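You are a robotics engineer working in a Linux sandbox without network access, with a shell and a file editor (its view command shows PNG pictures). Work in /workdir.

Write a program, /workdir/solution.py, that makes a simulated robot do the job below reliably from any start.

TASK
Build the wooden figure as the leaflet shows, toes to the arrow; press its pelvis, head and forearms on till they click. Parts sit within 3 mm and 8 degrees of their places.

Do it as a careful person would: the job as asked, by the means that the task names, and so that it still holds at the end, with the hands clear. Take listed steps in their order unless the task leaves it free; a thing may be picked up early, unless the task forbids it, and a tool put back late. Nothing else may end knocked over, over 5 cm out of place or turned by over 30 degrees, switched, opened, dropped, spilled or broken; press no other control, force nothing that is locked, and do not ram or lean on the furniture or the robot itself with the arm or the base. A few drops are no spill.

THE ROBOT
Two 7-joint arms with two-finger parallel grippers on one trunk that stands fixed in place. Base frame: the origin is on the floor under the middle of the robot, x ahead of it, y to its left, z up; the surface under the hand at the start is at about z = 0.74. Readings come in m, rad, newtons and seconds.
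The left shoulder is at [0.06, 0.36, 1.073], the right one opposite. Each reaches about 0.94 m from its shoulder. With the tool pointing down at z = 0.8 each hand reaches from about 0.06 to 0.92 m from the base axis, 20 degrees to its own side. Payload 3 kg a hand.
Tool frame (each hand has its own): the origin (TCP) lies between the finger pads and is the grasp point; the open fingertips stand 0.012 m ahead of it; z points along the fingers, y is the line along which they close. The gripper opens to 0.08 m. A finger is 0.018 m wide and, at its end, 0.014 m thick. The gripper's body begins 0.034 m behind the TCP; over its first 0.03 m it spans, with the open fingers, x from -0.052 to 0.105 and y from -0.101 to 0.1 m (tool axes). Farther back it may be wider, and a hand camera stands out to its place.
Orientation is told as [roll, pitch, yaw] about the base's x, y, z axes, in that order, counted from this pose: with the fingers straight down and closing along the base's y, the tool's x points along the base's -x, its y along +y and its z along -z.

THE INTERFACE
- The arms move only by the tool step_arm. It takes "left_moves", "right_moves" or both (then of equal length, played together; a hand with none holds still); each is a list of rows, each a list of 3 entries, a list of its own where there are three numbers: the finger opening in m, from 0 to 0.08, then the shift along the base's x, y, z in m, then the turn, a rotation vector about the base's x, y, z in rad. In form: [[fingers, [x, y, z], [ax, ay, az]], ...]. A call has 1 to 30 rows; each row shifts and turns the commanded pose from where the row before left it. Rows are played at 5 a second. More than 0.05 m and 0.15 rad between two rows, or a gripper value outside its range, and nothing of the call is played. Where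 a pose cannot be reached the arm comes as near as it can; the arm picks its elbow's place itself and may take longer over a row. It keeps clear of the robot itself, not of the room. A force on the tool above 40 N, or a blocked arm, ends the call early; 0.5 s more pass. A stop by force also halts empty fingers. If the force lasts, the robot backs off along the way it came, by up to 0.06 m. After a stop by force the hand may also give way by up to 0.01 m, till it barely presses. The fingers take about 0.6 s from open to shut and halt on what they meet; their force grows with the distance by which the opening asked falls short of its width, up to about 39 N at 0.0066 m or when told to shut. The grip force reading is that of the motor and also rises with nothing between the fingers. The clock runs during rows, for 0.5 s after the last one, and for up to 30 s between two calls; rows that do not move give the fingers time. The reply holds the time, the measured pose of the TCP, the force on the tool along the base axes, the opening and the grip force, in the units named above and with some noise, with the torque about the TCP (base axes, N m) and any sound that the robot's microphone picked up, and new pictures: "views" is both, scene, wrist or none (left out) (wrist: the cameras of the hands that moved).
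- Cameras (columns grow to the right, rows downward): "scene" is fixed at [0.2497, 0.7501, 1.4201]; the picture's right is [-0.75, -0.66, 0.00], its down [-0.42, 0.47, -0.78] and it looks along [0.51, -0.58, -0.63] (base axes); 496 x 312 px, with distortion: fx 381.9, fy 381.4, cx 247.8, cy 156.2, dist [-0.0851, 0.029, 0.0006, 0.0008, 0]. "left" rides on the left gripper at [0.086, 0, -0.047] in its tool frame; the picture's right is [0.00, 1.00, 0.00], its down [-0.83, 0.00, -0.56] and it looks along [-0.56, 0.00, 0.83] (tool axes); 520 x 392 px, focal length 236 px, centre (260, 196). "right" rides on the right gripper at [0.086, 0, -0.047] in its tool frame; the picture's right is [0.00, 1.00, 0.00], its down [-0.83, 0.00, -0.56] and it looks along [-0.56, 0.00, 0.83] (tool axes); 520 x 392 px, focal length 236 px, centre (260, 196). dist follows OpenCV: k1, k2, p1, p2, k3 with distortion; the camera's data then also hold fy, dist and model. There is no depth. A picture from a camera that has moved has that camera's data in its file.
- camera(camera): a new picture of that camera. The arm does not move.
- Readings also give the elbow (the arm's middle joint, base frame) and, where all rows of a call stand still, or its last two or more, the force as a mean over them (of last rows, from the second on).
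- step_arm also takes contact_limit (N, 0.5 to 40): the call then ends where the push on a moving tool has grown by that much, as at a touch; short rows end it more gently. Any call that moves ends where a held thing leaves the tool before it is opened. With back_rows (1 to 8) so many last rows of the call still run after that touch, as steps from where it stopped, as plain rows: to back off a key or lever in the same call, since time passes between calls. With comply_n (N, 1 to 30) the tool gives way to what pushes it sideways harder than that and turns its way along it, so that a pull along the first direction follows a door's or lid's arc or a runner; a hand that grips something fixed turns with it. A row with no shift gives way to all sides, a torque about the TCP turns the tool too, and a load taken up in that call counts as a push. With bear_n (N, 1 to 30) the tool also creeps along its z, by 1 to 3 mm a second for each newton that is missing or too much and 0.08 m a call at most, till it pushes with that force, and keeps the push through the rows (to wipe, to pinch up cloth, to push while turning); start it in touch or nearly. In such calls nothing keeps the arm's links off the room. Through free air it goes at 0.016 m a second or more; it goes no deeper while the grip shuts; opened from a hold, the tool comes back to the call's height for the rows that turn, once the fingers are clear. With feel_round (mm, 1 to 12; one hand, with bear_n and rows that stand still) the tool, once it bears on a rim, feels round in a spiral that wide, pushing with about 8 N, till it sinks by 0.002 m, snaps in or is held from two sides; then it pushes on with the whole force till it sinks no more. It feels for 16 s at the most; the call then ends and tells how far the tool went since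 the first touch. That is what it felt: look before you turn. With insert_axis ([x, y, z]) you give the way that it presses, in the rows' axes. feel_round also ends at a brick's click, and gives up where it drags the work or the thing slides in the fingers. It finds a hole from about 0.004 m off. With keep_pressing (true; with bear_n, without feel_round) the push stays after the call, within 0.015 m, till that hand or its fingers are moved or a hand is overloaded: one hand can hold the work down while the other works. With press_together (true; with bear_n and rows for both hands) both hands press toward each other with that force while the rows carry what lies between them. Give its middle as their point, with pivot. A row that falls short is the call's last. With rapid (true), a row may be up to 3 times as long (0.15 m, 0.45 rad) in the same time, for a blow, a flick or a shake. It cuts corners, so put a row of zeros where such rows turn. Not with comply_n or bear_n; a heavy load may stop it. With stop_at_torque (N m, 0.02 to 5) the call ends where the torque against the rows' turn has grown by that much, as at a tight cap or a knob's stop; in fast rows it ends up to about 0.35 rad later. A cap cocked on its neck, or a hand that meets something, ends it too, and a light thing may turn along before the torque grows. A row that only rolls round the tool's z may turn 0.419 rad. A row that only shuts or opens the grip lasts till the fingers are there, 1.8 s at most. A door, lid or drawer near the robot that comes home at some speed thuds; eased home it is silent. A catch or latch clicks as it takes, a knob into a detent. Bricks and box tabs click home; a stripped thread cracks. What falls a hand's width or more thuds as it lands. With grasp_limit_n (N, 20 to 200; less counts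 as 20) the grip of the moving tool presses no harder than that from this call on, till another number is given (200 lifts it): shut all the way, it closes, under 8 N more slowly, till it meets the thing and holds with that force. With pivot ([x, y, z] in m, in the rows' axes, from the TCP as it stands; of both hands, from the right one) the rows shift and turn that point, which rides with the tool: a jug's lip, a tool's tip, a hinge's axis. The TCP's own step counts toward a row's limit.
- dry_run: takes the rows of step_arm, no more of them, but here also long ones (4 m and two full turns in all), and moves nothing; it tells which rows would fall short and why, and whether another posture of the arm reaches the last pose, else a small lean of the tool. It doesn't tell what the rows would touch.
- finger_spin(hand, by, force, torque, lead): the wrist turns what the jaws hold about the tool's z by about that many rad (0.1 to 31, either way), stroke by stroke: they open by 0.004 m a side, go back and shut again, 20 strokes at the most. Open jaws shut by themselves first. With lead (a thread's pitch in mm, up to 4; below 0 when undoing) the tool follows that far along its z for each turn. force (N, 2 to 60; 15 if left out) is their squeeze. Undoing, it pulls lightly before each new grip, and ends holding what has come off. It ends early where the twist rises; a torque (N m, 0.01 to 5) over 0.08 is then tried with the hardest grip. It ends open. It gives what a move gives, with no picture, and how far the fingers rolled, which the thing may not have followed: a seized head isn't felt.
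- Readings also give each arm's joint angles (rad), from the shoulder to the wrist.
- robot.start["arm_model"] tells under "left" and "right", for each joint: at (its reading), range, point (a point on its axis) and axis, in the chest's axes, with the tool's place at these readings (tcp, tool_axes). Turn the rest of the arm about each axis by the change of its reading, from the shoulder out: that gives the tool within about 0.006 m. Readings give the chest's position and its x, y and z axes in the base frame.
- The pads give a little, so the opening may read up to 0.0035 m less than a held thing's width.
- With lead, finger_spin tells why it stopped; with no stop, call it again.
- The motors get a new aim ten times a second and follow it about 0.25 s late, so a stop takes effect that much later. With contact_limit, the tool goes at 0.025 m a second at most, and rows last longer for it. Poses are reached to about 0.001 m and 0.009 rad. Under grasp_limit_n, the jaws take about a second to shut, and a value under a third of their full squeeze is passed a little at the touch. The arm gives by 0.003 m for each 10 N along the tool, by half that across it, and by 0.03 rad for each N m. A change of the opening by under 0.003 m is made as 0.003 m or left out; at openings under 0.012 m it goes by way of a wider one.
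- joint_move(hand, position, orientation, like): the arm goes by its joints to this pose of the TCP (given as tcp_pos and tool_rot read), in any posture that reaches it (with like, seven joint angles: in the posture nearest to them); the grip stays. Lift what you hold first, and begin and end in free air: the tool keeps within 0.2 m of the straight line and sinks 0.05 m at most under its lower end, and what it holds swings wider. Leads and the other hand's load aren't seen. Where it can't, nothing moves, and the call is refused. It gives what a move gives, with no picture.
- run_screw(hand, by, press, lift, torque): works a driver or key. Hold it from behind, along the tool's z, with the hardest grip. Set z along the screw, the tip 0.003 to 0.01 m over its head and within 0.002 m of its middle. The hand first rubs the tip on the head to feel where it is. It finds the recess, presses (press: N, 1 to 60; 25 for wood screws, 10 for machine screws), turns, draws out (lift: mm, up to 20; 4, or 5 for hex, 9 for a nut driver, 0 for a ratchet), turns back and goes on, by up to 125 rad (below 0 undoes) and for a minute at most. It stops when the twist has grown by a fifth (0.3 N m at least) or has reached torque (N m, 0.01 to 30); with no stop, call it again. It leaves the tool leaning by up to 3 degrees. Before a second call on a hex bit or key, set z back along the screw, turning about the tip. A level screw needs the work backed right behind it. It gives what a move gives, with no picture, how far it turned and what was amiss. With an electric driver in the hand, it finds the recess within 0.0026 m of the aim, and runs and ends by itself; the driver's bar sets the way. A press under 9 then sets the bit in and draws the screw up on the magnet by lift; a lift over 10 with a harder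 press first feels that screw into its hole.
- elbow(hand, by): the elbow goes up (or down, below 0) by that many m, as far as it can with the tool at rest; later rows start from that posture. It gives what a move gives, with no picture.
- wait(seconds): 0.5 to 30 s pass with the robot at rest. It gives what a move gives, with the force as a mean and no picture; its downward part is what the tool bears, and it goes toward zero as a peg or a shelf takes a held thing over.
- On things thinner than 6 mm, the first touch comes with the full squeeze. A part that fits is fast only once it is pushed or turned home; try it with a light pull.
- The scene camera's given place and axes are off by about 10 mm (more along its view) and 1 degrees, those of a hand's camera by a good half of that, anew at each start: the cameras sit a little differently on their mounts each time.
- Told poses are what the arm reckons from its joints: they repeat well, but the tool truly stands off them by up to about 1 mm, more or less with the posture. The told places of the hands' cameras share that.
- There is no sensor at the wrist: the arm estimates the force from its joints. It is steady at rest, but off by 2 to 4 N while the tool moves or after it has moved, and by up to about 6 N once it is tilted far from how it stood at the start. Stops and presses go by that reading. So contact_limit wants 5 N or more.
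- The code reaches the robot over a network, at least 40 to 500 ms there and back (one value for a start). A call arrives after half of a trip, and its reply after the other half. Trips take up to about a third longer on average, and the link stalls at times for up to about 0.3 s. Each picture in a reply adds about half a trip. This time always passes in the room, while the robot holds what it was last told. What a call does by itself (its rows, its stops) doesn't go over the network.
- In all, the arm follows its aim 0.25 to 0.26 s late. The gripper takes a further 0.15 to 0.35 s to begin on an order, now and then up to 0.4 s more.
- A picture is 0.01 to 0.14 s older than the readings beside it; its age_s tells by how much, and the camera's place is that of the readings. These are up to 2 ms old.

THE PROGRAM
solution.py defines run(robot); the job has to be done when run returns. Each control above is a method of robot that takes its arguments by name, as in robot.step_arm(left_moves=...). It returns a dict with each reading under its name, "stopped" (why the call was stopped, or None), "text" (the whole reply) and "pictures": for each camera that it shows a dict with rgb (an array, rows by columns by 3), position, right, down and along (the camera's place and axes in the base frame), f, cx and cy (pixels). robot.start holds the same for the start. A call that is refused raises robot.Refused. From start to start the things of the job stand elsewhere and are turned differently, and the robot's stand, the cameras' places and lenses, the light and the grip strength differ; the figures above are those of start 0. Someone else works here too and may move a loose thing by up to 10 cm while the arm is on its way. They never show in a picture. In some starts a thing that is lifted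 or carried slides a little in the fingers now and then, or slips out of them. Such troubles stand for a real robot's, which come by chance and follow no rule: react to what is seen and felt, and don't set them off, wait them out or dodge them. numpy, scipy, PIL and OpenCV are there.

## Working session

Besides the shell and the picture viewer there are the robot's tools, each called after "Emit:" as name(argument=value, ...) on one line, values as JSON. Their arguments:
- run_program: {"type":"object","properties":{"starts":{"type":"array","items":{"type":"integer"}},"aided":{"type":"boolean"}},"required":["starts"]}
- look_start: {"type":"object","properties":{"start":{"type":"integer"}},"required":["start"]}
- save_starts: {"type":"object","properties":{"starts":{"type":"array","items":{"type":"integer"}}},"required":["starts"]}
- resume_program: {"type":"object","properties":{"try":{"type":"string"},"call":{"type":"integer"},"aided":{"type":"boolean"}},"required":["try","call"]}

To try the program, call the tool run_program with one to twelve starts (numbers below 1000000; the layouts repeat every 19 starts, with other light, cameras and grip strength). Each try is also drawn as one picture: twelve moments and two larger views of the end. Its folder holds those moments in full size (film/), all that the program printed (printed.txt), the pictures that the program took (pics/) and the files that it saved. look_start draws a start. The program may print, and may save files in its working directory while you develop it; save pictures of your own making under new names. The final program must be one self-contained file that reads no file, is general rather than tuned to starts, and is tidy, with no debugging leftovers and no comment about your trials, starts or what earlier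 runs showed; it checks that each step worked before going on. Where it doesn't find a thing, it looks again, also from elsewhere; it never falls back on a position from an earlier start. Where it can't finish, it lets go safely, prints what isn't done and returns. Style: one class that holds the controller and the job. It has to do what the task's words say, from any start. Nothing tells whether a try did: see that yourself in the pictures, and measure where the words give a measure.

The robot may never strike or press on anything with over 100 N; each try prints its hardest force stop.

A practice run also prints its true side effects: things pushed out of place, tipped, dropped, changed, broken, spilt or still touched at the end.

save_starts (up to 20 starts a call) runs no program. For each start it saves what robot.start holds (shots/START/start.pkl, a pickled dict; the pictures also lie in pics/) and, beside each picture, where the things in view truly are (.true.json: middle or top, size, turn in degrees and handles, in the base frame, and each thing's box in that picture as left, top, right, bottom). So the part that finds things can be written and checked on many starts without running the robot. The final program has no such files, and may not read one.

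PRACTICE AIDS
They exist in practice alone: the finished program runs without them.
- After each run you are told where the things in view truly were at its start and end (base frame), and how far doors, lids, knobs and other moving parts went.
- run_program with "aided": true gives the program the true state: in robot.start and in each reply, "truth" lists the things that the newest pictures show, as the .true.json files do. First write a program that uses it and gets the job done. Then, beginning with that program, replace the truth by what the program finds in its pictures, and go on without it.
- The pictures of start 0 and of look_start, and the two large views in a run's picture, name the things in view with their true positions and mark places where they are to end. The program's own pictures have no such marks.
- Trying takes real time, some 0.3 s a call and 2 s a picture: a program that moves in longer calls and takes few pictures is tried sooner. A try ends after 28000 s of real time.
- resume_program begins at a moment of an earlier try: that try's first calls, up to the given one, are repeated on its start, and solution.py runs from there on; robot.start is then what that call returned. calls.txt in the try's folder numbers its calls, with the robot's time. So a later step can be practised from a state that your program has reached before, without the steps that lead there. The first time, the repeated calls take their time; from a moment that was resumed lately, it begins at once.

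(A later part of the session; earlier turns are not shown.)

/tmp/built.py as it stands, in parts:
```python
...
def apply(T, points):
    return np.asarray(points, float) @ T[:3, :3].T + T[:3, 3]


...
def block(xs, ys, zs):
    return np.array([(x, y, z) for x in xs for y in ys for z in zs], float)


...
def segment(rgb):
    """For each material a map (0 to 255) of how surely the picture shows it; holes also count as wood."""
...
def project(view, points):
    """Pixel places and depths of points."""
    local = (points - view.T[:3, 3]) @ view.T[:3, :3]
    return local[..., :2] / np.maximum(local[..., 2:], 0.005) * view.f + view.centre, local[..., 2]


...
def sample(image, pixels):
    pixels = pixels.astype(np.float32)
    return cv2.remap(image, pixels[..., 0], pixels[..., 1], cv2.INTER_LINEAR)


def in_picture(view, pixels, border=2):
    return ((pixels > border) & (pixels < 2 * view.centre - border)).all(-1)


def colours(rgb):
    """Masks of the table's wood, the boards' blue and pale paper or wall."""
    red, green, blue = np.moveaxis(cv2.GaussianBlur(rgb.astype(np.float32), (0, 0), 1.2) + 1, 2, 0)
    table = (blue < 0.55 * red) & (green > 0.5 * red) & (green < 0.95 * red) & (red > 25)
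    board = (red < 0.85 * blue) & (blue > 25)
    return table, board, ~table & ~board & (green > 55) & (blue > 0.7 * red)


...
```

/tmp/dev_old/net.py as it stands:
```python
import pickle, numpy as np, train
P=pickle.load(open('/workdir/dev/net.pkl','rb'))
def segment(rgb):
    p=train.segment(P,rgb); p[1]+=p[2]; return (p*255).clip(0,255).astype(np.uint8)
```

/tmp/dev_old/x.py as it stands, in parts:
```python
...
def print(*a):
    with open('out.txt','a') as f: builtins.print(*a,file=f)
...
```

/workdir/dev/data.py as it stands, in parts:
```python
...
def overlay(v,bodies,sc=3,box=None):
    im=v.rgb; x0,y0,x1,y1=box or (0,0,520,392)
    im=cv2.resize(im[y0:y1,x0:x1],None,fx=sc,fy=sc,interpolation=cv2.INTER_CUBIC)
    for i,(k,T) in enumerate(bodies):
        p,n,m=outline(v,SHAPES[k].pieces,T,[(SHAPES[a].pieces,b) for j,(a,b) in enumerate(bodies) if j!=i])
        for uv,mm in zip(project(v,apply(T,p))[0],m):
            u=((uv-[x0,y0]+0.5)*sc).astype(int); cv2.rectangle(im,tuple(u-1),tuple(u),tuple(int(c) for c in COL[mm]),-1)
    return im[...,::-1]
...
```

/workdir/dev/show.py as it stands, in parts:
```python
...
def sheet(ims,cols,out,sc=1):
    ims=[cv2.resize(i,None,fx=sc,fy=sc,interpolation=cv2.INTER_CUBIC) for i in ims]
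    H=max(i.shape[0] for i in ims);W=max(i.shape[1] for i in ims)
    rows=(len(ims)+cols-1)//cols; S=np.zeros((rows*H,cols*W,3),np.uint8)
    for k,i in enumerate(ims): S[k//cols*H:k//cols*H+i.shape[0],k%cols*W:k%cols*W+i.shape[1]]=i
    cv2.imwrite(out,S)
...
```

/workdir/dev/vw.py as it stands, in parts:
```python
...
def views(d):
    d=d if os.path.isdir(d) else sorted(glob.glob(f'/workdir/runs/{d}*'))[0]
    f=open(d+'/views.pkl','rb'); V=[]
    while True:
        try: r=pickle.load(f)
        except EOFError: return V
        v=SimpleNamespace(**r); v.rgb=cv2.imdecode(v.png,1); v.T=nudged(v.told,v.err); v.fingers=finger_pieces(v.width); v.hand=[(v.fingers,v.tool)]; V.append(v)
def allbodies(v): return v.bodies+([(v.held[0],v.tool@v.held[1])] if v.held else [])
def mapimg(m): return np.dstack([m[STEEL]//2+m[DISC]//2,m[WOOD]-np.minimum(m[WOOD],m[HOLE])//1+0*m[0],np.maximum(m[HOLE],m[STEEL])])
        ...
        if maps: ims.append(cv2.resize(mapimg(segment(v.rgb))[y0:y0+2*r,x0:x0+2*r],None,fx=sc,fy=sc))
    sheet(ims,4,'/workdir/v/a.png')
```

```bash
cd /workdir/dev; export OPENBLAS_NUM_THREADS=1; cat > vm.py <<'E'
"""usage: vm.py 'RUN:idx[:radius]' ... : crops + net maps from several runs"""
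from vw import *
ims=[]; C={}
for a in sys.argv[1:]:
    r,i,*k=a.split(':'); V=C.setdefault(r,None) or views(r); C[r]=V; v=V[int(i)]; r=int(k[0]) if k else 130
    c=project(v,apply(v.tool,[0,0,0.012]))[0] if r<196 else np.array([260,196])
    if len(k)>1: c=np.array([int(k[1]),int(k[2])])
    x0,y0=np.clip(c-r,0,np.maximum([520-2*r,392-2*r],0)).astype(int); sc=400/(2*r)
    im=np.ascontiguousarray(overlay(v,allbodies(v),sc,(x0,y0,x0+2*r,y0+2*r))); cv2.putText(im,a[-12:],(3,15),0,0.5,(0,0,255),1); ims.append(im)
    if not os.environ.get('NOMAP'): ims.append(cv2.resize(mapimg(segment(v.rgb))[y0:y0+2*r,x0:x0+2*r],None,fx=sc,fy=sc))
sheet(ims,4,'/workdir/v/a.png')
E
python3 vm.py 024_start61:141:150 024_start61:145:150 024_start61:147:150 024_start61:149:130:260:196 024_start64:146:60 024_start64:149:60 024_start63:71:196 024_start63:89:196
```

```text
(no output)
```

View /workdir/v/a.png

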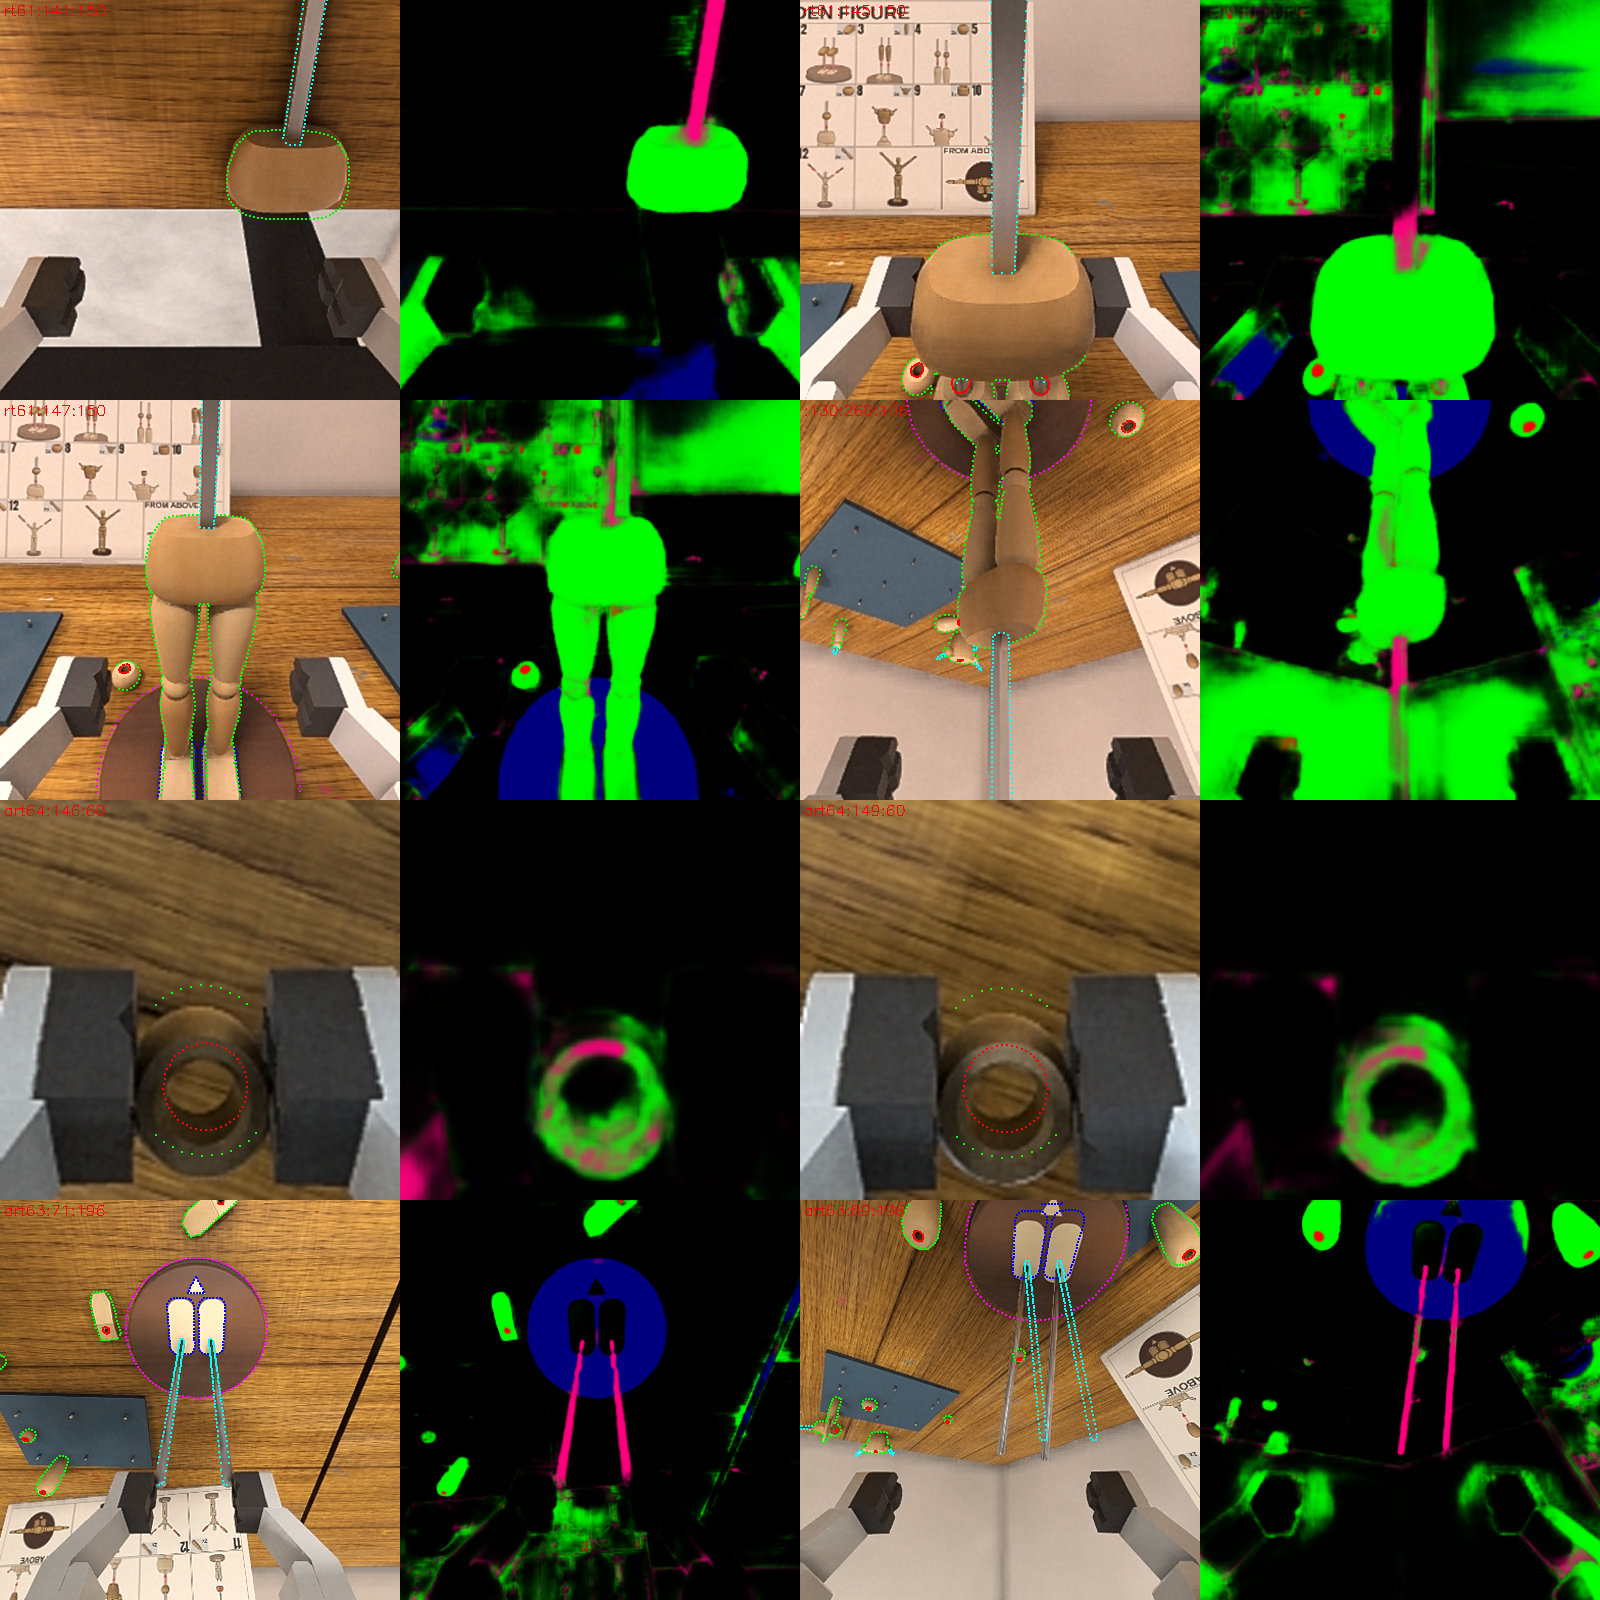

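```bash
cd /workdir/dev; export OPENBLAS_NUM_THREADS=1; cat > /tmp/a7.py <<'E'
import sys; sys.path.insert(0,'/workdir/dev')
from vw import *
def chroma(p): L=np.log(p.astype(float)+8); return np.median(np.column_stack([L[:,0]-L[:,1],L[:,1]-L[:,2],L[:,1]]),0)
for d in sorted(glob.glob('/workdir/runs/01[1-49]*')+glob.glob('/workdir/runs/02[34]*')):
    V=views(d); s=d[-11:]
    for h in HANDS:
        W=[v for v in V if v.side==h]; F=[];T=[]
        for v in W[:8]:
            w=v.width/2; pts=np.vstack([block([0.0105],s_*(w+np.linspace(0.016,0.02,5)),np.linspace(-0.026,-0.02,5)) for s_ in(1,-1)])
            px=project(v,apply(v.tool,pts))[0]; px=px[in_picture(v,px)]
            F.append(chroma(sample(v.rgb,px[None])[0])); T.append(chroma(v.rgb[colours(v.rgb)[0]]))
        s+=f' {h[0]} fing {np.median(F,0)} sd{np.std(F,0)[:2]} tab {np.median(T,0)}'
    print(s)
print(px)
E
python3 /tmp/a7.py | head -16
```

```text
011_start38 l fing [-0.04 -0.03  5.17] sd[0.01 0.01] tab [0.27 0.61 4.72] r fing [-0.   -0.01  4.97] sd[0.01 0.01] tab [0.3  0.61 4.74]
012_start49 l fing [-0.03 -0.03  5.1 ] sd[0.01 0.01] tab [0.27 0.6  4.64] r fing [-0.02 -0.03  5.06] sd[0.01 0.01] tab [0.28 0.59 4.77]
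013_start50 l fing [-0.03 -0.04  5.21] sd[0.01 0.01] tab [0.28 0.6  4.73] r fing [-0.06 -0.06  5.06] sd[0.01 0.01] tab [0.25 0.57 4.67]
014_start57 l fing [-0.11 -0.1   5.1 ] sd[0.01 0.01] tab [0.2  0.52 4.74] r fing [-0.06 -0.06  5.09] sd[0.01 0.01] tab [0.25 0.56 4.74]
019_start58 l fing [-0.02 -0.04  5.01] sd[0.01 0.01] tab [0.29 0.59 4.68] r fing [-0.02 -0.02  5.19] sd[0.01 0.01] tab [0.29 0.59 4.8 ]
019_start60 l fing [-0.02 -0.    5.35] sd[0.01 0.01] tab [0.28 0.61 4.85] r fing [ 0.01 -0.01  5.18] sd[0.01 0.01] tab [0.3  0.62 4.91]
023_start62 l fing [-0.02 -0.03  5.34] sd[0.01 0.01] tab [0.29 0.59 4.85] r fing [-0.   -0.02  5.11] sd[0.01 0.01] tab [0.31 0.6  4.74]
023_start65 l fing [0.01 0.02 4.84] sd[0.01 0.01] tab [0.32 0.65 4.74] r fing [-0.03 -0.    5.02] sd[0.01 0.01] tab [0.29 0.63 4.69]
023_start67 l fing [ 0.01 -0.02  5.16] sd[0.01 0.01] tab [0.33 0.61 4.69] r fing [ 0.04 -0.    4.95] sd[0.01 0.02] tab [0.33 0.6  4.74]
023_start69 l fing [-0.01 -0.01  5.33] sd[0.01 0.01] tab [0.3  0.63 4.82] r fing [0.03 0.   5.07] sd[0.05 0.09] tab [0.31 0.59 4.81]
024_start59 l fing [0.03 0.01 5.12] sd[0.01 0.02] tab [0.32 0.61 4.69] r fing [0.03 0.   5.12] sd[0.01 0.01] tab [0.31 0.58 4.9 ]
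024_start61 l fing [0.13 0.09 5.13] sd[0.08 0.17] tab [0.41 0.71 4.85] r fing [0.06 0.05 4.91] sd[0.06 0.11] tab [0.34 0.65 4.7 ]
024_start63 l fing [0.04 0.04 5.26] sd[0.01 0.02] tab [0.35 0.69 4.73] r fing [-0.02  0.04  5.08] sd[0.01 0.01] tab [0.28 0.68 4.86]
024_start64 l fing [ 0.01 -0.02  5.24] sd[0.01 0.01] tab [0.32 0.62 4.8 ] r fing [-0.04 -0.02  5.2 ] sd[0.01 0.01] tab [0.26 0.6  4.86]
[[471.01 382.86]
 [466.86 376.03]
```

```bash
cd /workdir; ls; ls dev; tail -5 /tmp/tr3.txt; wc -l dev/*.py
```

```text
dev
geo.py
lab
pics
runs
scenes
shots
solution.py
start0
v
__pycache__
build.py
c2.py
cal.py
cal0.pkl
cal5.pkl
cal6.pkl
collect.py
data.py
diag.py
ev.py
find.py
harness.py
job.py
kin.py
label.py
label2.py
label3.py
label4.py
m1.py
m2.py
m3.py
m4.py
map.py
motion.py
net.pkl
net.py
net0.pkl
net1.pkl
net2.pkl
net3.pkl
o.sh
offall.sh
offline.py
pack.py
refine.py
s.sh
sh2.py
shapefit.py
shapes.py
show.py
sight.py
stub.txt
sub.py
t1.py
t10.py
t2.py
t3.py
t4.py
t5.py
t6.py
t7.py
t8.py
t9.py
train.py
vision.py
vm.py
vw.py
weights.py
x.py
x2.py
x3.py
26000 0.1432 2281
26500 0.1395 2316
27000 0.1383 2353
27500 0.143 2392
28000 0.1469 2425
    41 dev/build.py
     9 dev/c2.py
    71 dev/cal.py
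    46 dev/collect.py
    51 dev/data.py
    26 dev/diag.py
     9 dev/ev.py
   213 dev/find.py
    98 dev/harness.py
   597 dev/job.py
    91 dev/kin.py
    77 dev/label.py
    29 dev/label2.py
    91 dev/label3.py
     9 dev/label4.py
    22 dev/m1.py
    29 dev/m2.py
     7 dev/m3.py
    13 dev/m4.py
    16 dev/map.py
   276 dev/motion.py
    39 dev/net.py
    68 dev/offline.py
     8 dev/pack.py
    43 dev/refine.py
     7 dev/sh2.py
    89 dev/shapefit.py
   135 dev/shapes.py
    13 dev/show.py
   205 dev/sight.py
     4 dev/sub.py
    13 dev/t1.py
    18 dev/t10.py
    17 dev/t2.py
     6 dev/t3.py
     9 dev/t4.py
    32 dev/t5.py
    16 dev/t6.py
    21 dev/t7.py
    25 dev/t8.py
     8 dev/t9.py
   107 dev/train.py
   236 dev/vision.py
    11 dev/vm.py
    21 dev/vw.py
   160 dev/weights.py
    20 dev/x.py
     5 dev/x2.py
    16 dev/x3.py
  3173 total
```

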